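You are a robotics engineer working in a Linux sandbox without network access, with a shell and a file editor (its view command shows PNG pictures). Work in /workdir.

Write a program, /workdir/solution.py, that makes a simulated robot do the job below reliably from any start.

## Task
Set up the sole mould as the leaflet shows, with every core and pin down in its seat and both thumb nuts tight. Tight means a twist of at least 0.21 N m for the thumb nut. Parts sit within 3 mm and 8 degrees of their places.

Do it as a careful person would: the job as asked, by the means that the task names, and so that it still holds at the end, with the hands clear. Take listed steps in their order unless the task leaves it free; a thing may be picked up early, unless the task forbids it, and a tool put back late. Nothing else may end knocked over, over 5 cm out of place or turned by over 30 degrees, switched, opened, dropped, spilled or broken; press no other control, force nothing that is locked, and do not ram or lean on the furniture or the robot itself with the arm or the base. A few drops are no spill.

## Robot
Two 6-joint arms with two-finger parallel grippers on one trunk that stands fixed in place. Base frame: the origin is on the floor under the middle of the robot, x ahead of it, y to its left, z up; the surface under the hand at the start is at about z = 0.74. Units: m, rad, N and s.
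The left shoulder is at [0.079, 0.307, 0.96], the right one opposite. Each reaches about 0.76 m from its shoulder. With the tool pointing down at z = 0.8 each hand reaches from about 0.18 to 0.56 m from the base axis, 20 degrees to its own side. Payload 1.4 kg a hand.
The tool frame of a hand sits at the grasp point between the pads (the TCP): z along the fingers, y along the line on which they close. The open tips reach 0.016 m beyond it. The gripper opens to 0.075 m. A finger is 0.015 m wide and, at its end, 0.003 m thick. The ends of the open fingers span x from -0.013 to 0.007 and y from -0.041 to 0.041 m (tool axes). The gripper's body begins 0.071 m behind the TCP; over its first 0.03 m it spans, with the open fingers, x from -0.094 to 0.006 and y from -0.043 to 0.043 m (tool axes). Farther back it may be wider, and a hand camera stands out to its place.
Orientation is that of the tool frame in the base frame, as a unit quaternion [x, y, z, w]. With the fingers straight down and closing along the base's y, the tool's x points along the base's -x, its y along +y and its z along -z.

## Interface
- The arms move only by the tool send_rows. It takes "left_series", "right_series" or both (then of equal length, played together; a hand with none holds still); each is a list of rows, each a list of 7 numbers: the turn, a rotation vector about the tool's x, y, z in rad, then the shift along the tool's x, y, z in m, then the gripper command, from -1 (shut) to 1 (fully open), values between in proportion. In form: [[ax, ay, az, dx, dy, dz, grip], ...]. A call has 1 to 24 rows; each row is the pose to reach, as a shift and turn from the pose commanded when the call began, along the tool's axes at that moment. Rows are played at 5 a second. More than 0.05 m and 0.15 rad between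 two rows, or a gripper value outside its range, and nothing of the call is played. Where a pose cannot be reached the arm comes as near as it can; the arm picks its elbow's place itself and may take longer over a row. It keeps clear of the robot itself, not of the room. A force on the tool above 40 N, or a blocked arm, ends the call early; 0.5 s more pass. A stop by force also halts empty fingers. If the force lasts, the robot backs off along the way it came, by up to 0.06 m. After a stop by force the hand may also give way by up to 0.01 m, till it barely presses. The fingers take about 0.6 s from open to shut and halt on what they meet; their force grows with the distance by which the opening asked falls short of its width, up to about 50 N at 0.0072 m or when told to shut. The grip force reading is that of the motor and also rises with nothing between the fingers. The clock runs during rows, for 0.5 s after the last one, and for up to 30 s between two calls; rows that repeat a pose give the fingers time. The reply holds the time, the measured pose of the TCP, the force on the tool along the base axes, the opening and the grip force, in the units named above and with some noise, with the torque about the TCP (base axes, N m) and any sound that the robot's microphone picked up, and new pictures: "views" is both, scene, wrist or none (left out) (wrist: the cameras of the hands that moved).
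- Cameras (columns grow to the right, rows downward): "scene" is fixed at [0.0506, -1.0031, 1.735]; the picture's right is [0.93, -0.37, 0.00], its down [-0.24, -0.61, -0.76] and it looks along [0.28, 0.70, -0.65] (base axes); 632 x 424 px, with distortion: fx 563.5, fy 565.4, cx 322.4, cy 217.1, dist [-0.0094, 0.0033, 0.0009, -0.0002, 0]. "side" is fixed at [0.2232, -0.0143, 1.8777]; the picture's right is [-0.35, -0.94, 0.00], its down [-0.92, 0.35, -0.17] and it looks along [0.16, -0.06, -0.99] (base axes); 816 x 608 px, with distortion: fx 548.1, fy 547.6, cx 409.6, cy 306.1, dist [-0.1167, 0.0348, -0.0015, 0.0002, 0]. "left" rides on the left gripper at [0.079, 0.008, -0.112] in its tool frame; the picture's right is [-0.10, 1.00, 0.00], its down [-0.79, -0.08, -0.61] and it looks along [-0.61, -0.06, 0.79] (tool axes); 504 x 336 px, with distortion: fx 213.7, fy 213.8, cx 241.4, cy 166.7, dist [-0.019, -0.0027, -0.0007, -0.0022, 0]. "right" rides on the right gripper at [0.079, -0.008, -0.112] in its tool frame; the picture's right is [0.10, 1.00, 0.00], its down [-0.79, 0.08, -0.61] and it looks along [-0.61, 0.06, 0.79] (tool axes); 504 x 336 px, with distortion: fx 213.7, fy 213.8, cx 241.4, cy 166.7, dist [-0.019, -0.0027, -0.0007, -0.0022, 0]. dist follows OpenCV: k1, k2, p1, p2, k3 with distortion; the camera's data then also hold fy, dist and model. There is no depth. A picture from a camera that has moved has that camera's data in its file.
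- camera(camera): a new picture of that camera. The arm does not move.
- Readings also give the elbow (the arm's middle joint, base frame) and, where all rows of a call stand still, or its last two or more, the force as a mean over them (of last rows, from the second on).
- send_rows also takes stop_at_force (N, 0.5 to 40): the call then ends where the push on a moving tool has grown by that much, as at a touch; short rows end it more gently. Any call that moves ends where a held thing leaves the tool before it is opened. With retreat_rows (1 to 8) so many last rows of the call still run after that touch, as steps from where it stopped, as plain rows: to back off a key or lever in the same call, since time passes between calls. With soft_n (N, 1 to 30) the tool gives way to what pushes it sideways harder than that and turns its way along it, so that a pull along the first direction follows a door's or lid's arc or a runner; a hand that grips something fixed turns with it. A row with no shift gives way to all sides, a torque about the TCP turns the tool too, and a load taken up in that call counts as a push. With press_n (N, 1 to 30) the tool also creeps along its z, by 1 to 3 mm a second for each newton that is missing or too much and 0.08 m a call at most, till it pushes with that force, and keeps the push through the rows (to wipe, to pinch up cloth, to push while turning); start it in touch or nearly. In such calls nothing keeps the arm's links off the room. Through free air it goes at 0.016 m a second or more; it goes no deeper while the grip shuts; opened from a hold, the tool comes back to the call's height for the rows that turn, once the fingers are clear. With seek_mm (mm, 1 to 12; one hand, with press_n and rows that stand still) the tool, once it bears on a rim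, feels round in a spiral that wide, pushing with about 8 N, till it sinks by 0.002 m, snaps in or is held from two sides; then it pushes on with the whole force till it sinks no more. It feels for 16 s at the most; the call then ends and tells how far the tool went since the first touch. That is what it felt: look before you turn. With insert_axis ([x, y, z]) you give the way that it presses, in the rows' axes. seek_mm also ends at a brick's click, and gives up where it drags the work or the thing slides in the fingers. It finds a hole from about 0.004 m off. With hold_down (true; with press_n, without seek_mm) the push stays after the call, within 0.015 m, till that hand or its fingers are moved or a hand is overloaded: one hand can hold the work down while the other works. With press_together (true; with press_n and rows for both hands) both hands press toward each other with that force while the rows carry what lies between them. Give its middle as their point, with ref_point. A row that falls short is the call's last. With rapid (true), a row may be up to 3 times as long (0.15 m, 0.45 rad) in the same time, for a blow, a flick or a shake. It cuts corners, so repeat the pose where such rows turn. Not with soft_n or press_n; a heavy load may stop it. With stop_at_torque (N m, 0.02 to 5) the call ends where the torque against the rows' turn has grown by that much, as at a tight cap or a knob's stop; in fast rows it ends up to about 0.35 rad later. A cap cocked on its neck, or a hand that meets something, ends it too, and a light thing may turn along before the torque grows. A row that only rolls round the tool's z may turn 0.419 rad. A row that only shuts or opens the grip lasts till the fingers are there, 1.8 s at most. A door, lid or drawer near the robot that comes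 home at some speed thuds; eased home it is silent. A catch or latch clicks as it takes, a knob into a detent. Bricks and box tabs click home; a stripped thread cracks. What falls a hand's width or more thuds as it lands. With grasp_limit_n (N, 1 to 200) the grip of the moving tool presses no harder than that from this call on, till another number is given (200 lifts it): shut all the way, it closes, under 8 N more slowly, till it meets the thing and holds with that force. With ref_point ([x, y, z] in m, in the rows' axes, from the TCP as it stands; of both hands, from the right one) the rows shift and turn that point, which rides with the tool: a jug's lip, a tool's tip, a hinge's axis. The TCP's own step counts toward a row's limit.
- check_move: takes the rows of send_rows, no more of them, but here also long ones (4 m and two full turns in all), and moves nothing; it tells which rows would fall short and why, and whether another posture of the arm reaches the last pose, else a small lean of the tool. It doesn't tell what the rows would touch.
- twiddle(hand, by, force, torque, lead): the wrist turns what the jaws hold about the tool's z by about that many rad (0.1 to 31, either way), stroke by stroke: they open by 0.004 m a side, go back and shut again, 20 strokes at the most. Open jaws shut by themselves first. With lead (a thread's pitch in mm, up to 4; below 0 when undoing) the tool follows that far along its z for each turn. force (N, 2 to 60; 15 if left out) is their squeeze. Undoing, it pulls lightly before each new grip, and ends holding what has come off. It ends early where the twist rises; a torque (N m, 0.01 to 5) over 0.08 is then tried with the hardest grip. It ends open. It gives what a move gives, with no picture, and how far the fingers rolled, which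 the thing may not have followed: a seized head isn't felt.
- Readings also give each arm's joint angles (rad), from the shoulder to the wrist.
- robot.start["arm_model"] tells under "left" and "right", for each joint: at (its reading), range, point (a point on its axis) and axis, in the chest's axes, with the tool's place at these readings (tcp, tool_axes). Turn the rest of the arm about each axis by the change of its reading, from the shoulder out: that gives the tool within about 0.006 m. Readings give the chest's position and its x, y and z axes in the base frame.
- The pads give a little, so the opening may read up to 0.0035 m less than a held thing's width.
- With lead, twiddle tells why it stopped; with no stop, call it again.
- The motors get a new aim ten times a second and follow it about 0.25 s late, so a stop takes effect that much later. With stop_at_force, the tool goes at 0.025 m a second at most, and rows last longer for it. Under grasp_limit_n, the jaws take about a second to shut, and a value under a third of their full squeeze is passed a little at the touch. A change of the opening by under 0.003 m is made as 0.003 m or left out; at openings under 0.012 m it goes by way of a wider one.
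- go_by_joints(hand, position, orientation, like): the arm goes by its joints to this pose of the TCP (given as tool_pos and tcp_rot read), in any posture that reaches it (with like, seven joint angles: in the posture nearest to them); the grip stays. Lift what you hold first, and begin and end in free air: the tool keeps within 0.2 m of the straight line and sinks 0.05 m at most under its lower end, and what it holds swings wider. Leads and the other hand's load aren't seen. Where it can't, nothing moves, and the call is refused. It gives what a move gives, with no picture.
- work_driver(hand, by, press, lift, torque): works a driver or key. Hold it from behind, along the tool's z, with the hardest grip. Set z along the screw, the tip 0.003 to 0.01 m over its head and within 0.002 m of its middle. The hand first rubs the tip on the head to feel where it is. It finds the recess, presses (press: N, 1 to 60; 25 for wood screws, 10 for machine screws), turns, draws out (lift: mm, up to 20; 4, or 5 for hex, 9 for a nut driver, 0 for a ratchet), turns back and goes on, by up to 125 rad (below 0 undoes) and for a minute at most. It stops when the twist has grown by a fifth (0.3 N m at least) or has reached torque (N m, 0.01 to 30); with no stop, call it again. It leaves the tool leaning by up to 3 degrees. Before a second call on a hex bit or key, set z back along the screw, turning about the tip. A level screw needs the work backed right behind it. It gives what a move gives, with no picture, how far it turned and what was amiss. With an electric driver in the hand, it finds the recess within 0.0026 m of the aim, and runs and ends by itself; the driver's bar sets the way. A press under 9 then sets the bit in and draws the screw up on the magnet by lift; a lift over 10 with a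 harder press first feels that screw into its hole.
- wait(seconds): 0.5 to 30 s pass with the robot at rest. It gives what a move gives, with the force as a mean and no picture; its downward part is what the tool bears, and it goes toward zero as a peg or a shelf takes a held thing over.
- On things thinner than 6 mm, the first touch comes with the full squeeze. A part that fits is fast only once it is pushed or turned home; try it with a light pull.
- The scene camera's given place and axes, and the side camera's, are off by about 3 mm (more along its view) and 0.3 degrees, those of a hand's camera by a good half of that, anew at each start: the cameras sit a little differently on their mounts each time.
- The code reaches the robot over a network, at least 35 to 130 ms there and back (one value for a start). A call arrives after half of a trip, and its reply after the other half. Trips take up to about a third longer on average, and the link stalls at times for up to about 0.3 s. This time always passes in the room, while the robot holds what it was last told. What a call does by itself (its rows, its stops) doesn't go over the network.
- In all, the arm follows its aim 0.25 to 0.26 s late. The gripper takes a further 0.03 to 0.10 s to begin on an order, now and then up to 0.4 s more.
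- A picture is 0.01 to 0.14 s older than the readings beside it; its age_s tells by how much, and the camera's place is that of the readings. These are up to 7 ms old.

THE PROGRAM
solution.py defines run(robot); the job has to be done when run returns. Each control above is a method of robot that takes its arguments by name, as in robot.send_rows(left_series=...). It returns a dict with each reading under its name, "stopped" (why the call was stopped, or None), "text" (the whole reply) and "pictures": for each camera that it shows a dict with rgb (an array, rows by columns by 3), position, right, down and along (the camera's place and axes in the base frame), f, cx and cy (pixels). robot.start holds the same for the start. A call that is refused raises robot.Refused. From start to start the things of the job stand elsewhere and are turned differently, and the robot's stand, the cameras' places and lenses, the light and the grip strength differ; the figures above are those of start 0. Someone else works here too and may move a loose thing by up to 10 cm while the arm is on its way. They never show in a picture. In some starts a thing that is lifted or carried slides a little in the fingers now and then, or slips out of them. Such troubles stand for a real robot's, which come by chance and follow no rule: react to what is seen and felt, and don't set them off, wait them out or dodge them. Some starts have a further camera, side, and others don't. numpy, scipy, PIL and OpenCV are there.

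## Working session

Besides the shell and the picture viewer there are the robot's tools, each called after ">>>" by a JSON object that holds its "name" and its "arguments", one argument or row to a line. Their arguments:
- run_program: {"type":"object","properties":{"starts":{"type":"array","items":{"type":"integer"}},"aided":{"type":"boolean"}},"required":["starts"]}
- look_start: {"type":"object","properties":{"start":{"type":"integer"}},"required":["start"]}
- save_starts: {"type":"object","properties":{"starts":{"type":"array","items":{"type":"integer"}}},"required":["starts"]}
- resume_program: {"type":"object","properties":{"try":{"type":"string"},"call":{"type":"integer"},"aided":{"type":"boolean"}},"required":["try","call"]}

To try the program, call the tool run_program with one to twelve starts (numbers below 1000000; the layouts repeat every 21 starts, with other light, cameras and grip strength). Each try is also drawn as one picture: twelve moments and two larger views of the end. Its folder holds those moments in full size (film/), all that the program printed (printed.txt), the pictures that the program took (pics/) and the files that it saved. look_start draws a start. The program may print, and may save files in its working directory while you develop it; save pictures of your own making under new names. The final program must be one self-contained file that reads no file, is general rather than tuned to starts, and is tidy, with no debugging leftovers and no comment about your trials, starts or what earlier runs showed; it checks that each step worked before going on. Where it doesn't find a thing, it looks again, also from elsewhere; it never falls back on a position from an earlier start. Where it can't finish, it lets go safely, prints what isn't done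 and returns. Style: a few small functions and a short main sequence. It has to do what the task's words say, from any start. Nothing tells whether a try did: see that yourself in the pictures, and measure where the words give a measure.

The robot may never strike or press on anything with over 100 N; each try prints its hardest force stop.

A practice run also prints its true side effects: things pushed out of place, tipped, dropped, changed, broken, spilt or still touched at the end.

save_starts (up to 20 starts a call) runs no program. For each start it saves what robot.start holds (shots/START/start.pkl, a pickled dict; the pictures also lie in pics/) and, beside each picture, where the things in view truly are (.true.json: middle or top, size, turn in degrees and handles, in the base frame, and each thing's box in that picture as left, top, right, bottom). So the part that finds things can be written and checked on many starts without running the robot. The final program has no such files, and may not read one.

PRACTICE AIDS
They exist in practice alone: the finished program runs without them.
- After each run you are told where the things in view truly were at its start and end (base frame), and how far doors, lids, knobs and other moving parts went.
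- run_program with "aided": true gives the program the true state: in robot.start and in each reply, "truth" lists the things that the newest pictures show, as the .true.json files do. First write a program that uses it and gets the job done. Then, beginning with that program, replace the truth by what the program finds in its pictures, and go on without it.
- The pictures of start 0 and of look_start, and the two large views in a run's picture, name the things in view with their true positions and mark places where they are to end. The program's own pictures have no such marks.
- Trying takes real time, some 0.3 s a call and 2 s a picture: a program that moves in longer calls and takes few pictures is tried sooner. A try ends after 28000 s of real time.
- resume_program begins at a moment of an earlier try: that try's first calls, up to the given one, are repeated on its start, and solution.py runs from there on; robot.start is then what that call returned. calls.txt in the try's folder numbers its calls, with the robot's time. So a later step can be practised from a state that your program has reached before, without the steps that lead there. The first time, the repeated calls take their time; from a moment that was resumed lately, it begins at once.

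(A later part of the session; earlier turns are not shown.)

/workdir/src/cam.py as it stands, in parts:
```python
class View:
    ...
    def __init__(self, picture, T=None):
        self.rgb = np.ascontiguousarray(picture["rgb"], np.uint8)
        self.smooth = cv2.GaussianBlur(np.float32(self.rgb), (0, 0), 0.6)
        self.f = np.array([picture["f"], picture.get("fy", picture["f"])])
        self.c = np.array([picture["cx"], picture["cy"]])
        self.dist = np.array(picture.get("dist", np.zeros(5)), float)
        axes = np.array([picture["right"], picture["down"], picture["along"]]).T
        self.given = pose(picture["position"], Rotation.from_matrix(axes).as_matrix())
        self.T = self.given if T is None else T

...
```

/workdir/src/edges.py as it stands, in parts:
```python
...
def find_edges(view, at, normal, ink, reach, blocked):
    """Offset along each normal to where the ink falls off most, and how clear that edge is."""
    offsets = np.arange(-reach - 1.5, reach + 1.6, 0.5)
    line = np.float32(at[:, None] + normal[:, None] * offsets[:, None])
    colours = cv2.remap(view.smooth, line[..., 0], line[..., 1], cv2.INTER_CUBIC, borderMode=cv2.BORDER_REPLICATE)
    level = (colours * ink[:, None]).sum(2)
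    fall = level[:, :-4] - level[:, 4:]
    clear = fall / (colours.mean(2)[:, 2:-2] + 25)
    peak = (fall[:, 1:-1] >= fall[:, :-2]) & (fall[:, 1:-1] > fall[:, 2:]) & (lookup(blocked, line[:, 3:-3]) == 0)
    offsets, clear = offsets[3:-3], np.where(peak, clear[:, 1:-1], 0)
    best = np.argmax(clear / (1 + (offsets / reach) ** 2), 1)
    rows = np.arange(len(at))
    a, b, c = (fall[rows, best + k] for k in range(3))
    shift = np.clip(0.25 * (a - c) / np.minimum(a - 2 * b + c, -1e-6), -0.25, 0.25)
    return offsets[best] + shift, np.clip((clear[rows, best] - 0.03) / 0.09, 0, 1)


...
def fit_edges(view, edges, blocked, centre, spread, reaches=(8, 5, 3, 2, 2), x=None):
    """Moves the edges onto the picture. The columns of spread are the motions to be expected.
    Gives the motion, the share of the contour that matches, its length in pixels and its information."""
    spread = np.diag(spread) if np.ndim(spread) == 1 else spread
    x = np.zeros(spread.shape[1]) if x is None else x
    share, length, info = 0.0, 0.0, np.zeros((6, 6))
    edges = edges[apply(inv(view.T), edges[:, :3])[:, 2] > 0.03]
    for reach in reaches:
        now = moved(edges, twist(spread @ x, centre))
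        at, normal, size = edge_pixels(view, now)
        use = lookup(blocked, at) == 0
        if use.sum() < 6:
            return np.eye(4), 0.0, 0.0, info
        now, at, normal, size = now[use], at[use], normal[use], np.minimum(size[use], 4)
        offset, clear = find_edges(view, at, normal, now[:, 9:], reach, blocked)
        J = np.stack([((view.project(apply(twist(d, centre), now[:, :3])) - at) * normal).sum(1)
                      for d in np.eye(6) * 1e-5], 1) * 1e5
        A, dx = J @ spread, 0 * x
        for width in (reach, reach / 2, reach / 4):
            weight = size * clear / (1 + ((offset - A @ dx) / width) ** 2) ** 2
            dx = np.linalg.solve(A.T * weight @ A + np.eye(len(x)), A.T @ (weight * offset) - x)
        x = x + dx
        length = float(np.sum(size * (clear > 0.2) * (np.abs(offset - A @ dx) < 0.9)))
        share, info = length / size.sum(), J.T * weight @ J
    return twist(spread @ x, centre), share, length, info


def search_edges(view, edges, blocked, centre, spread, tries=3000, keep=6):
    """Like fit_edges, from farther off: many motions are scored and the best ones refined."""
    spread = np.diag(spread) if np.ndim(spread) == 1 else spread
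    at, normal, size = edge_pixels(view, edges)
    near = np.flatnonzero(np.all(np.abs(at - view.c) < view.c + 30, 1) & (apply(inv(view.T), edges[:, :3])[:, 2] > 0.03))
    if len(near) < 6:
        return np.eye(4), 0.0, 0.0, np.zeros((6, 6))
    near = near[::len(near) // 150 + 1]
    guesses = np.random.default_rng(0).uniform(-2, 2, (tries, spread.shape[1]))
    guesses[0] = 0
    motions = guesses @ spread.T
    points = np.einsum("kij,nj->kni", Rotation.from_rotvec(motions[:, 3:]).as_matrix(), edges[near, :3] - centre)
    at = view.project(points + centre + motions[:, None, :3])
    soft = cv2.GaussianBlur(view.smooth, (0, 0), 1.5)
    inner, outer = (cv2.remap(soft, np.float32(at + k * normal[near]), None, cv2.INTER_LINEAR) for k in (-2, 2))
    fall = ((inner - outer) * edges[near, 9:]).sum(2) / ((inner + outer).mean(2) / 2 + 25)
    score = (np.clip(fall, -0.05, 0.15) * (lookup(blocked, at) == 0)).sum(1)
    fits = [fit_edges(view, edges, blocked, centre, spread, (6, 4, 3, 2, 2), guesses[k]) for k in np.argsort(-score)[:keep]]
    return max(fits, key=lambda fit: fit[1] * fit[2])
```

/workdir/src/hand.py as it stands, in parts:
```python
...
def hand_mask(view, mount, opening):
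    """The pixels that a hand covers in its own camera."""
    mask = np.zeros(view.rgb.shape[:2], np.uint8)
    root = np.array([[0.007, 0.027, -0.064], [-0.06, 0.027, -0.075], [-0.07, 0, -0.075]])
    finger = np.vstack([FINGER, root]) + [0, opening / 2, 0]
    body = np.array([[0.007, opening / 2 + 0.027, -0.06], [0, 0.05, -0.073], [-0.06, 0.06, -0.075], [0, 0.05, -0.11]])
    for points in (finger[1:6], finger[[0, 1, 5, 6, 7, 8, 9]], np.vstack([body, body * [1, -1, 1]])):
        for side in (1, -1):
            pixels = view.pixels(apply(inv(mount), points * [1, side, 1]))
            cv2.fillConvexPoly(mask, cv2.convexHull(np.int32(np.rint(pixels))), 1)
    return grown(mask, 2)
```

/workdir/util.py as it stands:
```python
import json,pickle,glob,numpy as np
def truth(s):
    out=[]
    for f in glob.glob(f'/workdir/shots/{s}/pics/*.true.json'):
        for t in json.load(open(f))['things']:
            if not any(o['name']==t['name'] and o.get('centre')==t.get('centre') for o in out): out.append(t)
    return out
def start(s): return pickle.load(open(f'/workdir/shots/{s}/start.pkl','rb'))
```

View /workdir/v/a.png

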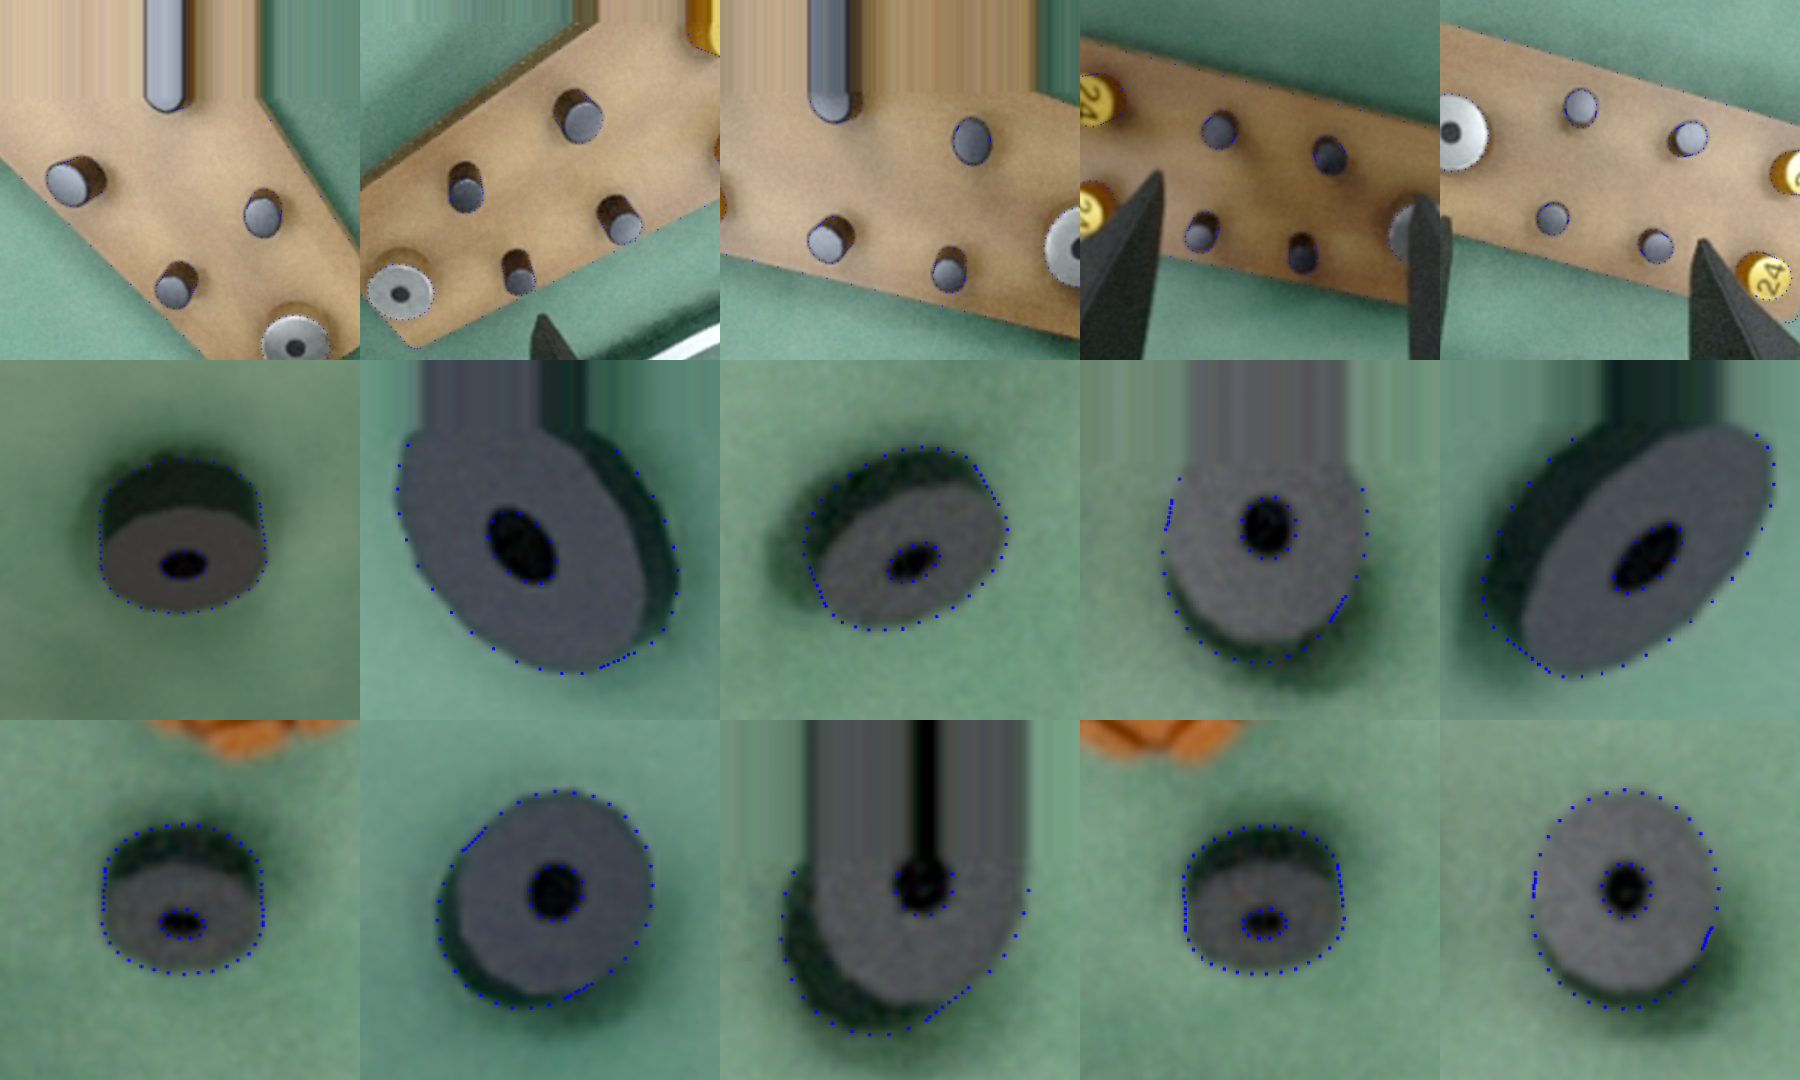

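```bash
cd /workdir; mkdir -p old; cp -r src dev.py old/; cat > src/kin.py <<'E'
"""Sets up the sole mould: cores, stamps, pins, bush, rings and thumb nuts, in the leaflet's order.

Parts are found by matching their outlines in the pictures. The same matches teach a Kalman filter how far each
hand lies from where it is read. The soft joints are driven with their friction and their load allowed for.
"""
from dataclasses import dataclass
from itertools import product

import cv2
import numpy as np
from scipy import fft
from scipy.spatial.transform import Rotation

UP = np.array([0.0, 0.0, 1.0])
DEG = np.pi / 180
TABLE = 0.74


class Trouble(Exception):
    """A step did not work."""


# ---------------------------------------------------------------- poses and kinematics

def rot(v):
    return cv2.Rodrigues(np.asarray(v, float))[0]


def rotvec(R):
    return Rotation.from_matrix(R).as_rotvec()


def pose(p=(0, 0, 0), R=np.eye(3)):
    T = np.eye(4)
    T[:3, :3], T[:3, 3] = R, p
    return T


def flat(x=0.0, y=0.0, z=0.0, yaw=0.0):
    return pose([x, y, z], rot(UP * yaw))


def inv(T):
    return pose(-T[:3, :3].T @ T[:3, 3], T[:3, :3].T)


def apply(T, points):
    return np.asarray(points, float) @ T[:3, :3].T + T[:3, 3]


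def twist(x, centre):
    """The motion of a shift x[:3] and a turn x[3:] about a centre."""
    R = rot(x[3:])
    return pose(centre + x[:3] - R @ centre, R)


def difference(A, B):
    """The shift and turn, in the base frame, from pose B to pose A."""
    return np.r_[A[:3, 3] - B[:3, 3], rotvec(A[:3, :3] @ B[:3, :3].T)]


def lever(offset):
    """Refers a small shift and turn to a point that lies this far off."""
    M = np.eye(6)
    M[:3, 3:] = np.cross(np.eye(3), offset).T
    return M


def tool_turn(heading, lean):
    """Tool axes with level jaws: the fingers lean from straight down toward the heading."""
    return rot([0, 0, heading]) @ rot([0, np.pi - lean, 0])


SIDE = {"left": 1, "right": -1}
UPPER, FORE, FORE_BEND = 0.264, np.hypot(0.245, 0.06), np.arctan2(0.06, 0.245)
LINKS = np.array([[0.06, 0.3, 0.96], [0.02, 0, 0], [0, 0, UPPER], [0.245, 0, 0.06], [0.074, 0, 0], [0, 0, 0]])
AXES = np.eye(3)[[2, 1, 1, 1, 2, 0]]
FLANGE = pose([0.1663, 0, -0.044], rot([0, np.pi / 2, 0]))
Q_MIN = np.array([-2.0, -1.5, -1.29, -1.535, -1.535, -2.059])
Q_MAX = np.array([2.0, 2.05, 1.48, 1.535, 1.535, 2.059])


def joints_from_reading(hand, angles):
    a, s = angles, SIDE[hand]
    return np.array([-s * a[0], a[1], a[3] - np.pi / 2, a[4], s * (a[5] - np.pi / 2), -s * a[6]])


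def joint_frames(hand, q):
    T, frames = np.eye(4), []
    for link, axis, angle in zip(LINKS * [1, SIDE[hand], 1], AXES, q):
        T = T @ pose(link, rot(axis * angle))
        frames.append(T)
    return np.array(frames)


def forward(hand, q):
    return joint_frames(hand, q)[-1] @ FLANGE


def inverse(hand, T):
    """Joint angles for a tool pose; the elbow comes out straight where the pose is too far off."""
    W = T @ inv(FLANGE)
    p = W[:3, 3] - LINKS[0] * [1, SIDE[hand], 1]
    yaw = np.arctan2(p[1], p[0])
    R = rot([0, 0, -yaw]) @ W[:3, :3]
    pitch = np.arctan2(-R[2, 0], R[0, 0])
    r = np.hypot(p[0], p[1]) - LINKS[1, 0] - LINKS[4, 0] * np.cos(pitch)
    z = p[2] + LINKS[4, 0] * np.sin(pitch)
    bend = np.arccos(np.clip((r * r + z * z - UPPER ** 2 - FORE ** 2) / (2 * UPPER * FORE), -1, 1))
    shoulder = np.arctan2(r, z) - np.arctan2(FORE * np.sin(bend), UPPER + FORE * np.cos(bend))
    elbow = bend - np.pi / 2 + FORE_BEND
    swing = np.arcsin(np.clip(R[1, 0], -1, 1))
    return np.array([yaw, shoulder, elbow, pitch - shoulder - elbow, swing, np.arctan2(-R[1, 2], R[1, 1])])


def leeway(q):
    """How far the joints are from the nearest end of their range."""
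    return min(np.min(q - Q_MIN), np.min(Q_MAX - q))


def jacobian(hand, q, point):
    """Columns: how each joint shifts a point that rides with the tool, and turns the tool."""
    frames = joint_frames(hand, q)
    axes = np.einsum("kij,kj->ki", frames[:, :3, :3], AXES)
    return np.vstack([np.cross(axes, point - frames[:, :3, 3]).T, axes.T])


def read_joints(hand, reply):
    """The joint angles, refined by the finer readings of the tool and the elbow."""
    q = joints_from_reading(hand, reply[hand + "_joint angles"])
    T, elbow = forward(hand, q), joint_frames(hand, q)[2, :3, 3]
    read = pose(reply[hand + "_tool_pos"], Rotation.from_quat(reply[hand + "_tcp_rot"]).as_matrix())
    A = np.vstack([np.eye(6), jacobian(hand, q, T[:3, 3]), jacobian(hand, q, elbow)[:3] * [1, 1, 0, 0, 0, 0]])
    b = np.r_[np.zeros(6), difference(read, T), reply[hand + "_elbow"] - elbow]
    weight = np.repeat([1, 1, 5, 1, 5], 3)
    return q + np.linalg.lstsq(A * weight[:, None], b * weight, rcond=None)[0]
E
cat > src/shapes.py <<'E'


# ---------------------------------------------------------------- the parts

def curve(mm):
    """A smooth closed outline along control points in millimetres."""
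    p = np.reshape(mm, (-1, 2)) / 1000
    t = np.arange(4)[:, None, None] / 4
    weights = [(1 - t) ** 3, 3 * t ** 3 - 6 * t ** 2 + 4, -3 * t ** 3 + 3 * t ** 2 + 3 * t + 1, t ** 3]
    return sum(w / 6 * np.roll(p, 1 - k, 0) for k, w in enumerate(weights)).swapaxes(0, 1).reshape(-1, 2)


def circle(radius, x=0.0, y=0.0):
    """A round outline, from millimetres."""
    a = np.linspace(0, 2 * np.pi, 16 if radius < 8 else 32, endpoint=False)
    return (np.c_[np.cos(a), np.sin(a)] * radius + [x, y]) / 1000


def box(width, length, corner, x=0.0, y=0.0):
    """A box outline with round corners, from millimetres."""
    a = np.linspace(0, np.pi / 2, 5) + np.arange(4)[:, None] * np.pi / 2
    signs = np.array([[[1, 1]], [[-1, 1]], [[-1, -1]], [[1, -1]]])
    arcs = np.dstack([np.cos(a), np.sin(a)]) * corner + signs * [width / 2 - corner, length / 2 - corner]
    sides = [np.linspace(p, q, int(np.hypot(*(q - p)) / 4) + 3)[1:-1] for p, q in zip(arcs[:, -1], np.roll(arcs[:, 0], -1, 0))]
    return (np.vstack([np.vstack(pair) for pair in zip(arcs, sides)]) + [x, y]) / 1000


def mirrored(outline):
    return (outline * [-1, 1])[::-1]


def lifted(outline, z):
    return np.c_[outline, np.full(len(outline), z)]


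@dataclass
class Layer:
    """A slab of a part. Its ink is a mix of colours that is higher inside the outlines than outside.
    Without walls only the rim of its top face is looked for."""
    outlines: list
    bottom: float
    top: float
    ink: tuple
    walls: bool = True

    def __post_init__(self):
        rows = []
        for line in self.outlines:
            along = lifted(np.roll(line, -1, 0) - np.roll(line, 1, 0), 0) / 2
            out = np.cross(along, UP) / np.linalg.norm(along, axis=1)[:, None]
            up, rise = UP + 0 * out, (self.top - self.bottom) / 7
            lines = [(self.top, along, out, up, -up)]
            if self.walls:
                faces = out + np.roll(out, 1, 0), out + np.roll(out, -1, 0)
                lines = [(self.top, along, out + up, up, out), (self.bottom, along, out - up, -up, out)]
                lines += [(self.bottom + rise * (k + 0.5), up * rise, out, *faces) for k in range(7)]
            rows += [np.hstack([lifted(line, z), step, away, self.ink + 0 * out, a, b]) for z, step, away, a, b in lines]
        self.samples = np.vstack(rows)

    def contour(self, eye):
        """Edges as seen from a point: rows of place, step along the edge, outward direction and ink."""
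        s = self.samples
        ray = eye - s[:, :3]
        return s[((ray * s[:, 12:15]).sum(1) > 0) != ((ray * s[:, 15:]).sum(1) > 0), :12]

    def mirrored(self):
        return Layer([mirrored(line) for line in self.outlines], self.bottom, self.top, self.ink, self.walls)


@dataclass
class Kind:
    """A sort of part, in its own frame: the origin is under its middle and y points to the toe."""
    layers: list
    grips: tuple = ()       # x, y, heading of the hand, width between the jaws
    tips: float = 0.0       # height of the fingertips on it
    depth: float = 0.0      # how far it goes down after it has met its seat
    mass: float = 0.0
    round: bool = False
    lead: tuple = (0, 0, 0)  # the point that meets the seat first

    def mirrored(self):
        grips = tuple((-x, y, np.pi - heading, width) for x, y, heading, width in self.grips)
        return Kind([layer.mirrored() for layer in self.layers], grips, self.tips, self.depth, self.mass, self.round, self.lead)


def across(x, y, heading, width):
    """The two grips at a place, from millimetres and degrees."""
    return tuple((x / 1000, y / 1000, (heading + half) * DEG, width / 1000) for half in (0, 180))


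def all_round(width):
    return sum((across(0, 0, heading, width) for heading in range(0, 180, 15)), ())


def both_sides(*outlines):
    return [*outlines, *map(mirrored, outlines)]


UNSEEN, DARK, WARM, COOL = (0, 0, 0), (-0.33, -0.33, -0.33), (0.7, 0, -0.7), (-0.7, 0, 0.7)
GREY, SILVER, BLACK = (0.9, -1.2, 0.3), (1.0, -0.3, 0), (0.2, -1.0, 0.3)
SOLE_X, STUD_Y, PLATE_TOP, RING_TOP, STUD_TOP = 68.9, -102.2, 0.035, 0.014, 0.0245
SOLE = curve([-0.2, -82.4, 9.6, -80.9, 18.5, -76.4, 25.4, -69.3, 29.9, -60.6, 31.1, -50.9, 30.9, -41.2, 30.7, -31.7,
              29.9, -22.2, 31.1, -12.7, 31.8, -3.2, 32, 6.3, 32.6, 15.8, 36.5, 24.6, 38.8, 33.9, 38.5, 43.6, 39, 53.1,
              38, 62.7, 33.8, 71.5, 27.5, 78.8, 19.6, 84.4, 10.8, 88.5, 1.5, 91, -8.1, 91.9, -17.9, 91.9, -27.2, 88.4,
              -33.7, 80.9, -37.3, 71.6, -38.5, 62, -38.8, 52.4, -38.4, 42.8, -38.7, 33.3, -36.1, 24, -32.4, 15.1,
              -31.9, 5.6, -31.9, -4, -30.4, -13.5, -25.9, -22.5, -29.2, -31.9, -31.2, -41.3, -31, -50.9, -30, -60.5,
              -25.4, -69.3, -18.5, -76.3, -10, -80.7])
RING_RIM = curve([0, -120.3, 11, -116.7, 17.6, -107.3, 16.9, -95.8, 23.7, -87.4, 32.6, -81, 38.6, -71.9, 42.9, -61.9,
                  43.8, -51, 43.9, -40.3, 43.2, -29.7, 43.1, -19.1, 44.4, -8.5, 44.9, 2.1, 45, 12.7, 49.4, 22.6,
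                  51.6, 33.2, 51.4, 44.1, 51.9, 54.9, 50.8, 65.7, 46.5, 75.7, 41.4, 85.2, 45.4, 95.7, 47.3, 107.7,
                  38, 116.4, 25.9, 116.5, 18.5, 107.2, 8.5, 103.3, -2.2, 105.3, -12.9, 105.3, -23.9, 104.6, -33.7, 100,
                  -41.6, 92.9, -47, 83.7, -50.2, 73.6, -51.5, 63.1, -51.7, 52.5, -51.3, 41.9, -51.5, 31.3, -48.5, 21.2,
                  -44.9, 11.1, -44.6, 0.2, -44.8, -10.5, -40.1, -20.6, -42.2, -31.4, -44.2, -41.9, -43.7, -52.6,
                  -42.6, -63.1, -38.3, -72.5, -32.5, -81.1, -23.7, -87.4, -16.9, -95.7, -17.5, -107.5, -11, -116.7])
HEEL_RIM = curve([0, -20.1, 8.1, -18.4, 15.1, -13.8, 19.5, -6.6, 20.5, 1.5, 20.3, 8, 20.4, 15, 19.8, 18.3, 16, 18.6,
                  8, 18.5, 0, 18.6, -8, 18.5, -16, 18.6, -19.8, 18.3, -20.4, 15, -20.3, 8, -20.5, 1.5, -19.5, -6.6,
                  -15.1, -13.8, -8.1, -18.4])
TOE_RIM = curve([0, -27.2, 11, -27.1, 20, -27.2, 24.8, -26.8, 27, -21.2, 27.4, -12, 27.6, -2, 27.2, 7, 22, 15.4,
                 13.7, 21.1, 4.1, 25.9, -6, 27.3, -15.2, 27.8, -22.1, 24.1, -26.5, 15.2, -27.1, 5, -27, -5, -27, -14,
                 -26.5, -20.9, -24.8, -26.9, -19, -27.2, -10, -27.1])

PLATE = Kind([
    Layer([box(280.4, 256.5, 9)], 0, PLATE_TOP, GREY, False),
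    Layer(both_sides(SOLE + [SOLE_X / 1000, 0], box(20.8, 5, 0.3, 18.4, -24.1)), 0.0353, 0.0353, DARK, False),
    Layer(both_sides(circle(3.72, SOLE_X - 20, 7.8), circle(3.72, SOLE_X + 20, 7.8), circle(6.85, SOLE_X, -18.2))
          + [circle(7.11, 0, -24.1)], PLATE_TOP, PLATE_TOP, DARK, False),
    Layer(both_sides(circle(4, SOLE_X, STUD_Y), circle(4.5, SOLE_X + 32.2, 101.7)), PLATE_TOP, PLATE_TOP + STUD_TOP, UNSEEN)])
RACK = Kind([Layer([box(74.2, 170.2, 4)], 0, 0.02, WARM, False)])
HEEL = Kind([Layer([HEEL_RIM], 0.003, 0.021, WARM)], across(0, 6, 90, 41) + across(0, 0, 0, 38), 0.009, 0.005, 0.1)
TOE = Kind([Layer([TOE_RIM], 0.003, 0.019, WARM)], across(0, -4, 90, 55) + across(-8, 0, 0, 54), 0.008, 0.005, 0.12)
STAMP = Kind([Layer([circle(8.2)], 0.014, 0.029, WARM), Layer([circle(6.8)], 0.001, 0.014, WARM)],
             all_round(17), 0.017, 0.014, 0.04, True)
PIN = Kind([Layer([circle(5.7)], 0.014, 0.03, COOL), Layer([circle(4)], 0.001, 0.014, DARK)],
           all_round(12), 0.017, 0.014, 0.02, True)
BUSH = Kind([Layer([circle(13)], 0.014, 0.028, COOL, False), Layer([circle(3.5)], 0.028, 0.028, DARK, False),
             Layer([circle(7)], 0.001, 0.014, UNSEEN)], all_round(26), 0.017, 0.014, 0.06, True)
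RING = Kind([Layer([RING_RIM, SOLE[::-1], circle(4.6, 0, STUD_Y)[::-1], circle(5.2, 32.2, 101.7)[::-1]],
                   0, RING_TOP, SILVER, False)],
            across(37.3, -14, 86, 13), 0.002, STUD_TOP, 0.25, False, (0, STUD_Y / 1000, 0))
NUT = Kind([Layer([circle(14.7)], 0.0045, 0.015, BLACK), Layer([circle(4)], 0.015, 0.015, DARK, False)],
           all_round(29.5), 0.004, 0.002, 0.03, True)
E
cat > src/vision.py <<'E'


# ---------------------------------------------------------------- pictures

CELL = 0.0025
GRID = np.stack(np.meshgrid(0.12 + np.arange(336) * CELL, -0.72 + np.arange(576) * CELL, indexing="ij"), -1)


class View:
    """A picture with its lens, the pose of its camera and the pixels that the hand blocks."""

    def __init__(self, picture):
        self.rgb = cv2.GaussianBlur(np.float32(picture["rgb"]), (0, 0), 0.6)
        self.f = np.array([picture["f"], picture.get("fy", picture["f"])])
        self.c = np.array([picture["cx"], picture["cy"]])
        self.dist = np.array(picture.get("dist", np.zeros(5)), float)
        axes = np.array([picture["right"], picture["down"], picture["along"]]).T
        self.T = pose(picture["position"], Rotation.from_matrix(axes).as_matrix())
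        self.blocked = np.zeros(self.rgb.shape[:2], np.uint8)

    def project(self, points):
        local = apply(inv(self.T), points)
        xy = local[..., :2] / np.maximum(local[..., 2:], np.linalg.norm(local[..., :2], axis=-1, keepdims=True) / 2 + 1e-6)
        x, y = xy[..., 0], xy[..., 1]
        r2 = x * x + y * y
        k1, k2, p1, p2, k3 = self.dist
        radial = 1 + r2 * (k1 + r2 * (k2 + r2 * k3))
        u = x * radial + 2 * p1 * x * y + p2 * (r2 + 2 * x * x)
        v = y * radial + p1 * (r2 + 2 * y * y) + 2 * p2 * x * y
        return np.stack([u, v], -1) * self.f + self.c

    def cover(self, layers, T):
        """The pixels that a part covers."""
        mask = np.zeros_like(self.blocked)
        for layer in layers:
            for z in np.linspace(layer.bottom, layer.top, 9 * (layer.top > layer.bottom)):
                polygons = [np.int32(self.project(apply(T, lifted(line, z))) * 8) for line in layer.outlines]
                cv2.fillPoly(mask, polygons, 1, shift=3)
        return mask

    def edges(self, layers, T):
        """The edges of a part that this view would show, in the base frame."""
        found = []
        for layer in layers:
            if layer.ink != UNSEEN:
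                edges = moved(layer.contour(apply(inv(T), self.T[:3, 3])), T)
                others = [other for other in layers if other is not layer and other.walls]
                found.append(self.outside(edges, self.cover(others, T)) if layer.walls and others else edges)
        return np.vstack(found)

    def outside(self, edges, mask):
        return edges[lookup(mask, self.project(edges[:, :3]), 0) == 0]


def moved(edges, T):
    return np.hstack([apply(T, edges[:, :3]), edges[:, 3:6] @ T[:3, :3].T, edges[:, 6:9] @ T[:3, :3].T, edges[:, 9:]])


def lookup(image, pixels, outside=1):
    u, v = np.rint(pixels[..., 0]).astype(int), np.rint(pixels[..., 1]).astype(int)
    inside = (u >= 3) & (v >= 3) & (u < image.shape[1] - 3) & (v < image.shape[0] - 3)
    return np.where(inside, image[v * inside, u * inside], outside)


def grown(mask, pixels):
    return cv2.dilate(mask, cv2.getStructuringElement(cv2.MORPH_ELLIPSE, (2 * pixels + 1,) * 2))


def edge_pixels(view, edges):
    """Pixel, outward normal and length in pixels of each edge."""
    at = view.project(edges[:, :3])
    step = (view.project(edges[:, :3] + edges[:, 3:6] * 0.1) - at) * 10
    length = np.linalg.norm(step, axis=1) + 1e-9
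    normal = step[:, ::-1] * [1, -1] / length[:, None]
    out = view.project(edges[:, :3] + edges[:, 6:9] * 1e-4) - at
    return at, normal * np.sign((normal * out).sum(1))[:, None], np.minimum(length, 4)


def find_edges(view, at, normal, ink, reach):
    """Offset along each normal to where the ink falls off most, and how clear that edge is."""
    offsets = np.arange(-reach - 1.5, reach + 1.6, 0.5)
    line = np.float32(at[:, None] + normal[:, None] * offsets[:, None])
    colours = cv2.remap(view.rgb, line, None, cv2.INTER_CUBIC, borderMode=cv2.BORDER_REPLICATE)
    level = (colours * ink[:, None]).sum(2)
    fall = level[:, :-4] - level[:, 4:]
    clear = fall / (colours.mean(2)[:, 2:-2] + 25)
    peak = (fall[:, 1:-1] >= fall[:, :-2]) & (fall[:, 1:-1] > fall[:, 2:]) & (lookup(view.blocked, line[:, 3:-3]) == 0)
    offsets, clear = offsets[3:-3], np.where(peak, clear[:, 1:-1], 0)
    best = np.argmax(clear / (1 + (offsets / reach) ** 2), 1)
    rows = np.arange(len(at))
    a, b, c = (fall[rows, best + k] for k in range(3))
    shift = np.clip(0.25 * (a - c) / np.minimum(a - 2 * b + c, -1e-6), -0.25, 0.25)
    return offsets[best] + shift, np.clip((clear[rows, best] - 0.03) / 0.09, 0, 1)


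@dataclass
class Fit:
    """How edges have to move to lie on a picture."""
    motion: np.ndarray      # shift and turn about the centre of the fit
    info: np.ndarray        # how firmly the picture tells that motion
    share: float = 0.0      # the part of the edges in view that matches
    length: float = 0.0     # pixels of edge in view


def fit_edges(view, edges, centre, spread, reaches=(6, 4, 3, 2, 2), guess=None):
    """Moves the edges onto the picture. The columns of spread are the motions to be expected."""
    x = np.r_[np.zeros(spread.shape[1]) if guess is None else guess, 0]
    fit = Fit(np.zeros(6), np.zeros((6, 6)))
    for reach in reaches:
        now = moved(edges, twist(spread @ x[:-1], centre))
        now = now[lookup(view.blocked, view.project(now[:, :3])) == 0]
        if len(now) < 5:
            return Fit(np.zeros(6), np.zeros((6, 6)))
        at, normal, size = edge_pixels(view, now)
        offset, clear = find_edges(view, at, normal, now[:, 9:], reach)
        slope = ((view.project(now[:, :3] + np.eye(3)[:, None] * 1e-5) - at) * normal).sum(2).T * 1e5
        blur = np.full(len(at), 0.25)  # the last unknown: all edges seem to lie a little farther out or in
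        J = np.c_[slope, np.cross(now[:, :3] - centre, slope), blur]
        A, dx = np.c_[J[:, :6] @ spread, blur], 0 * x
        for width in (reach, reach / 2, reach / 4):
            weight = size * clear / (1 + ((offset - A @ dx) / width) ** 2) ** 2
            dx = np.linalg.solve(A.T * weight @ A + np.eye(len(x)), A.T @ (weight * offset) - x)
        x[:-1] += dx[:-1]
        match = (clear > 0.2) / (1 + (offset - A @ dx) ** 4 / 0.4)
        H = J.T * weight @ J
        info = H[:6, :6] - np.outer(H[6, :6], H[6, :6]) / (H[6, 6] + 1)
        fit = Fit(spread @ x[:-1], info, size @ match / size.sum(), size.sum())
    return fit


def search_edges(view, edges, centre, spread, tries=4000):
    """Like fit_edges, from farther off: many motions are scored and the best ones refined."""
    at, normal, _ = edge_pixels(view, edges)
    near = np.flatnonzero(np.all(np.abs(at - view.c) < view.c + 20, 1))
    if len(near) < 5:
        return Fit(np.zeros(6), np.zeros((6, 6)))
    near = near[::len(near) // 150 + 1]
    guesses = np.random.default_rng(0).uniform(-2, 2, (tries, spread.shape[1]))
    motions = guesses @ spread.T
    points = np.einsum("kij,nj->kni", Rotation.from_rotvec(motions[:, 3:]).as_matrix(), edges[near, :3] - centre)
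    at = view.project(points + centre + motions[:, None, :3])
    soft = cv2.GaussianBlur(view.rgb, (0, 0), 1.5)
    inner, outer = (cv2.remap(soft, np.float32(at + k * normal[near]), None, cv2.INTER_LINEAR) for k in (-2, 2))
    fall = ((inner - outer) * edges[near, 9:]).sum(2) / ((inner + outer).mean(2) / 2 + 25)
    score = (np.clip(fall, -0.05, 0.15) * (lookup(view.blocked, at) == 0)).sum(1)
    fits = [fit_edges(view, edges, centre, spread, guess=guesses[k]) for k in np.argsort(-score)[:8]]
    return max(fits, key=lambda fit: fit.share ** 2 * fit.length)


def ink_slopes(view, ink, z):
    """The picture laid flat at a height: for each cell the way that an ink falls off, as a complex number."""
    at = view.project(np.dstack([GRID, np.full(GRID.shape[:2], z)]))
    soft = cv2.GaussianBlur(cv2.remap(view.rgb, np.float32(at), None, cv2.INTER_LINEAR), (0, 0), 1.0)
    dx, dy = np.gradient(soft @ np.float32(ink))
    slope = -(dx + 1j * dy) / (soft.mean(2) + 25) * (grown(np.uint8(lookup(view.blocked, at)), 2) == 0)
    return np.complex64(slope / (np.abs(slope) + 0.04))


def likely_poses(view, layers, rest, allowed, count=5):
    """The poses, over the whole table, at which the outline of a part in this resting pose shows best."""
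    edges = np.vstack([moved(layer.contour(apply(inv(rest), [0.01, 0.02, 9])), rest) for layer in layers])
    inks = {tuple(ink) for ink in edges[:, 9:]} - {UNSEEN}
    spectra = {ink: fft.fft2(ink_slopes(view, ink, np.median(edges[:, 2]))) for ink in inks}
    place, out = edges[:, 0] + 1j * edges[:, 1], (edges[:, 6] + 1j * edges[:, 7]) * np.linalg.norm(edges[:, 3:6], axis=1)
    yaws = np.linspace(0, 2 * np.pi, 4 * int(np.abs(place).max() / CELL / 2 + 3), endpoint=False)
    scores = []
    for turn in np.exp(1j * yaws):
        cells = np.rint(place * turn / CELL)
        total = 0
        for ink, spectrum in spectra.items():
            pattern, own = np.zeros_like(spectrum), np.all(edges[:, 9:] == ink, 1)
            np.add.at(pattern, (cells[own].real.astype(int), cells[own].imag.astype(int)), out[own] * turn)
            total = total + spectrum * fft.fft2(pattern).conj()
        scores.append(fft.ifft2(total).real * allowed)
    scores, poses = np.array(scores), []
    for _ in range(count):
        k, i, j = np.unravel_index(np.argmax(scores), scores.shape)
        poses.append(flat(*GRID[i, j], 0, yaws[k]) @ rest)
        alike = np.cos(yaws - yaws[k]) > (0.8 if np.ptp(np.abs(place[:16])) > 1e-4 else -2)
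        scores[alike, max(i - 5, 0):i + 6, max(j - 5, 0):j + 6] = 0
    return poses


def refine(view, layers, T, spread):
    """The pose near T at which a part matches the picture best, and the last fit."""
    for reaches in ((6, 4, 3), (3, 2, 2)):
        fit = fit_edges(view, view.edges(layers, T), T[:3, 3], spread, reaches)
        T = twist(fit.motion, T[:3, 3]) @ T
    return T, fit


FINGER = np.array([[-45.5, 0, -45], [-17.7, 0, 0.4], [-4.45, 0, 15.1], [5.9, 0, 15.25], [6.95, 2.3, 14.75],
                   [7.1, 7.1, -12.55], [7.35, 21.95, -49], [7, 27, -64], [-60, 27, -75], [-70, 0, -75]]) / 1000


def finger_edges(opening):
    """The edges of the fingers that their own camera shows, in the tool frame."""
    rows = []
    for side in (1, -1):
        corners = (FINGER + [0, opening / 2, 0]) * [1, side, 1]
        outward = [[0, -side, 0]] * 3 + [UP] + [[0, side, 0]] * 2
        for a, b, out, count in zip(corners, corners[1:], outward, (12, 6, 3, 2, 10, 16)):
            rows += [np.r_[a + (b - a) * (k + 0.5) / count, (b - a) / count, out, DARK] for k in range(count)]
    return np.array(rows)


def hand_mask(view, tool, opening):
    """The pixels that a hand covers in its own camera."""
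    mask = np.zeros_like(view.blocked)
    finger = FINGER + [0, opening / 2, 0]
    body = np.array([[0.007, opening / 2 + 0.027, -0.06], [0, 0.05, -0.073], [-0.06, 0.06, -0.075], [0, 0.05, -0.11]])
    pieces = finger[1:6], finger[[0, 1, 5, 6, 7, 8, 9]], np.vstack([body, body * [1, -1, 1]])
    for points, side in product(pieces, (1, -1)):
        pixels = view.project(apply(tool, points * [1, side, 1]))
        cv2.fillConvexPoly(mask, cv2.convexHull(np.int32(np.rint(pixels))), 1)
    return grown(mask, 2)


def true_mount(view, given, opening):
    """Where a camera truly sits on its hand, from the fingers in its picture."""
    view.T = given
    view.blocked[int(0.69 * len(view.blocked)):] = 1
    spread = np.diag(np.repeat([0.002, 0.003], 3))
    fit = fit_edges(view, finger_edges(opening), given[:3, 3], spread, (14, 10, 6, 3, 2, 2))
    return inv(twist(fit.motion, given[:3, 3])) @ given if fit.share > 0.4 else given
E
rm src/cam.py src/edges.py src/hand.py src/calib.py
cat > dev.py <<'E'
import sys,os,glob,json,pickle,time
sys.path.insert(0,'/workdir')
from util import *
for _f in ('kin','shapes','vision','world','arm','plan','job'):
    if os.path.exists(f'/workdir/src/{_f}.py'): exec(compile(open(f'/workdir/src/{_f}.py').read(),f'src/{_f}.py','exec'))
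np.set_printoptions(suppress=True,linewidth=200,precision=4)
def raw(v): return np.clip(v.rgb,0,255).astype(np.uint8)
def ortho(v,T,xr,yr,res):
    xs=np.arange(xr[0],xr[1],res);ys=np.arange(yr[1],yr[0],-res)
    X,Y=np.meshgrid(xs,ys)
    uv=v.project(apply(T,np.stack([X,Y,0*X],-1))).astype(np.float32)
    return cv2.remap(raw(v),uv[...,0],uv[...,1],cv2.INTER_CUBIC)
def save(name,im,k=1):
    if k!=1: im=cv2.resize(im,None,fx=k,fy=k,interpolation=cv2.INTER_CUBIC if k>1 else cv2.INTER_AREA)
    cv2.imwrite(f'/workdir/v/{name}.png',im[...,::-1] if im.ndim==3 else im)
def grid(ims,n):
    ims=list(ims)
    while len(ims)%n: ims.append(np.zeros_like(ims[0]))
    return np.vstack([np.hstack(ims[i:i+n]) for i in range(0,len(ims),n)])
def load(run):
    f=open(sorted(glob.glob(f'/workdir/runs/{run}/log.pkl')+glob.glob(f'/workdir/runs/{run}*/log.pkl'),key=len)[0],'rb');L=[]
    while True:
        try: L.append(pickle.load(f))
        except Exception: return L
gam=lambda im,g=0.6:(255*(im/255.)**g).astype(np.uint8)
def draw(v,E,k=3,g=0.7,col=(255,0,0),im=None):
    if im is None: im=cv2.resize(gam(raw(v),g),None,fx=k,fy=k,interpolation=cv2.INTER_CUBIC)
    at=v.project(E[:,:3]);at=at[lookup(v.blocked,at)==0]
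    for u in np.rint((at+0.5)*k-0.5).astype(int):
        if 0<=u[0]<im.shape[1] and 0<=u[1]<im.shape[0]: im[u[1]:u[1]+1+(k>3),u[0]:u[0]+1+(k>3)]=col
    return im
E
cat > /tmp/a.py <<'E'
from dev import *
t0=time.time()
for s in range(0,40,3):
    st=start(s);line=f'{s}'
    for c in ('scene','side'):
        v=View(st['pictures'][c]);res=[]
        for T in likely_poses(v,PLATE.layers,flat(z=TABLE),1,3):
            T,fit=refine(v,PLATE.layers,T,np.diag([.005,.005,0,0,0,.05]));res.append((fit.share,T))
        res.sort(key=lambda r:-r[0]);T=res[0][1]
        line+=f' | {c} {np.round([r[0] for r in res],2)} {T[:2,3].round(3)} {np.arctan2(T[1,0],T[0,0])/DEG:.1f}'
    print(line)
print(time.time()-t0)
E
python3 - < /tmp/a.py
```

```text
0 | scene [0.67 0.67 0.38] [ 0.585 -0.048] -90.0 | side [0.88 0.88 0.44] [ 0.584 -0.051] -89.9
3 | scene [0.82 0.82 0.51] [ 0.572 -0.077] -90.0 | side [0.67 0.34 0.22] [ 0.58  -0.052] -90.0
6 | scene [0.4 0.2 0.2] [ 0.579 -0.05 ] -90.0 | side [0.78 0.26 0.24] [ 0.581 -0.051] -90.0
9 | scene [0.74 0.33 0.31] [ 0.58  -0.047] -90.2 | side [0.91 0.91 0.45] [ 0.573 -0.049] -90.0
12 | scene [0.84 0.44 0.34] [ 0.584 -0.051] -90.0 | side [0.87 0.87 0.27] [ 0.579 -0.047] -90.2
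15 | scene [0.31 0.25 0.22] [ 0.573 -0.056] -90.3 | side [0.86 0.86 0.41] [ 0.586 -0.053] -90.2
18 | scene [0.82 0.43 0.43] [ 0.583 -0.044] -90.2 | side [0.96 0.51 0.48] [ 0.578 -0.052] -90.1
21 | scene [0.76 0.76 0.4 ] [ 0.576 -0.049] -89.9 | side [0.85 0.85 0.32] [ 0.575 -0.051] -90.1
24 | scene [0.91 0.91 0.5 ] [ 0.585 -0.051] -90.1 | side [0.9  0.9  0.44] [ 0.577 -0.044] -90.1
27 | scene [0.53 0.37 0.23] [ 0.584 -0.055] -90.1 | side [0.9  0.9  0.45] [ 0.575 -0.047] -90.1
30 | scene [0.9  0.46 0.27] [ 0.58  -0.049] -89.8 | side [0.94 0.5  0.36] [ 0.58  -0.055] -89.9
33 | scene [0.71 0.33 0.31] [ 0.575 -0.055] -90.0 | side [0.87 0.33 0.33] [ 0.578 -0.047] -90.1
36 | scene [0.73 0.43 0.36] [ 0.577 -0.039] -90.2 | side [0.83 0.4  0.18] [ 0.576 -0.052] -90.0
39 | scene [0.9  0.9  0.49] [ 0.569 -0.054] -89.8 | side [0.93 0.93 0.47] [ 0.576 -0.045] -89.8
19.8765709400177
```

```bash
cd /workdir; cat exp/e4.py; cat > /tmp/a.py <<'E'
from dev import *
L=load('004');cur=None;R=[]
for n,a,r,c in L:
    if n=='cmd': cur=a['T']
    if n=='send_rows' and 4<c<86: R.append((c,inverse('left',cur),read_joints('left',r)))
i0=[i for i in range(1,len(R)) if abs(R[i][1][0]-R[i-1][1][0]-0.005)<1e-5][0]
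q0=R[i0-1][1]
for j in range(6):
    S=R[i0+13*j-1:i0+13*j+13]
    print(j+1,' '.join(f'{(a[j]-q0[j])*1000:.0f}:{(b[j]-q0[j])*1000:.1f}' for _,a,b in S))
print(L[0][2].keys())
print([r['text'] for n,a,r,c in L if n=='send_rows'][3])
E
python3 - < /tmp/a.py
```

```text
def run(robot):
    robot = Logged(robot)
    rng = np.random.default_rng(int(robot.start["left_tool_pos"][0] * 1e4))
    band = np.array([6, 28, 17, 22, 18, 14]) / 1000
    s = A(robot, "right")
    s.jump(P(0.3, -0.38, 0.92, 0, 0)); s.q = inverse(s.h, s.cmd)
    q0 = inverse("right", P(0.57, -0.10, 0.88, 25, 30))
    lo = np.array([[14, 52, 28, 25, 20, 16], [16, 55, 30, 28, 22, 18], [16, 55, 30, 28, 22, 18], [8, 28, 17, 20, 16, 13], [10, 36, 20, 22, 18, 14]]) / 1000
    hi = np.array([[35, 80, 50, 60, 55, 50], [45, 95, 60, 80, 70, 70], [45, 95, 60, 80, 70, 70], [22, 48, 35, 40, 36, 30], [28, 56, 40, 50, 44, 40]]) / 1000
    for shape in range(5):
        for pair in ((1, 4), (2, 5), (3, 0)):
            lag = []
            for d in (1, -1):
                d = d * np.array([1, 1, -1, 1, 1, 1])
                jmove(s, q0 - d * 0.1); r = jplay(s, [q0 - d * 0.1 * a for a in (0.7, 0.4, 0.15, 0, 0, 0)])
                lag.append(q0 - read_joints(s.h, r))
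            bias = np.mean(lag, 0)
            robot.note("bias", dict(bias=bias, band=np.abs(lag[0] - lag[1]) / 2))
            r = jplay(s, [read_joints(s.h, r) + bias])
            for k in range(26):
                now = read_joints(s.h, r)
                m = np.isin(np.arange(6), pair)
                q = np.where(m, now + bias, s.q)
                d = np.sign(q0 - now + rng.normal(0, 0.015, 6)) * m
                a = d * rng.uniform(lo[shape], hi[shape]); b = d * band
                seq = [[a, 0], [-0.8 * b, a, -0.8 * b, 0], [a, -b, 0], [a, a, a, a, 0], [a, a, 0]][shape]
                r = jplay(s, [q + x for x in seq])
                robot.note("test", dict(shape=shape, a=a, dq=read_joints(s.h, r) - now))
1 0:2.8 5:5.4 10:8.0 20:13.4 30:23.1 40:33.2 35:32.7 30:29.1 20:27.2 10:17.6 0:3.1 -10:-2.1 -20:-15.4 0:-6.7
2 0:-22.3 5:-22.2 10:-18.3 20:-6.4 30:-2.4 40:10.8 35:10.8 30:10.7 20:10.3 10:10.3 0:8.7 -10:8.3 -20:7.6 0:8.5
3 0:7.5 5:7.4 10:6.3 20:7.5 30:20.5 40:28.9 35:30.5 30:29.7 20:29.6 10:30.2 0:23.0 -10:3.3 -20:-2.1 0:1.5
4 0:5.0 5:5.0 10:5.1 20:4.8 30:13.3 40:19.5 35:21.7 30:21.1 20:21.1 10:20.5 0:20.4 -10:18.8 -20:7.0 0:7.1
5 -0:-10.2 5:-8.2 10:-6.0 20:3.3 30:12.9 40:23.2 35:25.0 30:25.1 20:22.7 10:21.1 -0:17.7 -10:8.8 -20:0.9 -0:2.5
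6 0:-4.3 5:-2.9 10:-2.9 20:3.4 30:13.6 40:22.2 35:22.2 30:22.7 20:21.1 10:20.7 0:12.1 -10:5.1 -20:-2.8 0:-2.0
dict_keys(['stopped', 'text', 'time_s', 'left_tool_pos', 'left_tcp_rot', 'left_ft_force', 'left_moment', 'left_grip_width', 'left_grasp_force', 'left_joint angles', 'left_elbow', 'right_tool_pos', 'right_tcp_rot', 'right_ft_force', 'right_moment', 'right_grip_width', 'right_grasp_force', 'right_joint angles', 'right_elbow', 'chest position', 'chest axes', 'truth', 'pictures', 'arm_model'])
time_s: 8.8
left_tool_pos: [0.5448, 0.1031, 0.8873]
left_tcp_rot: [0.163, 0.953, -0.053, 0.252]
left_ft_force: [-6.9, 2.1, -0.7]
left_moment: [-0.05, 0.06, -0.01]
left_grip_width: 0.075
left_grasp_force: 0.1
left_joint angles: [0.384, 0.716, 0.0, 1.26, 0.646, 1.574, 0.044]
left_elbow: [0.239, 0.2281, 1.1589]
right_tool_pos: [0.342, -0.3492, 0.9208]
right_tcp_rot: [-0.008, 1.0, 0.0, -0.01]
right_ft_force: [-2.6, 0.0, -1.0]
right_moment: [-0.02, 0.04, 0.07]
right_grip_width: 0.075
right_grasp_force: 0.1
right_joint angles: [-0.147, 0.26, 0.0, 1.77, 1.131, 1.573, -0.162]
right_elbow: [0.1469, -0.313, 1.215]
left joints allow a turn about the tool's z of: [2.094, -2.094]
chest position: [-0.0001, 0.0003, 0.9598]
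chest axes: [[1.0, 0.0, 0.0], [0.0, 1.0, 0.0], [0.0, 0.0, 1.0]]
```

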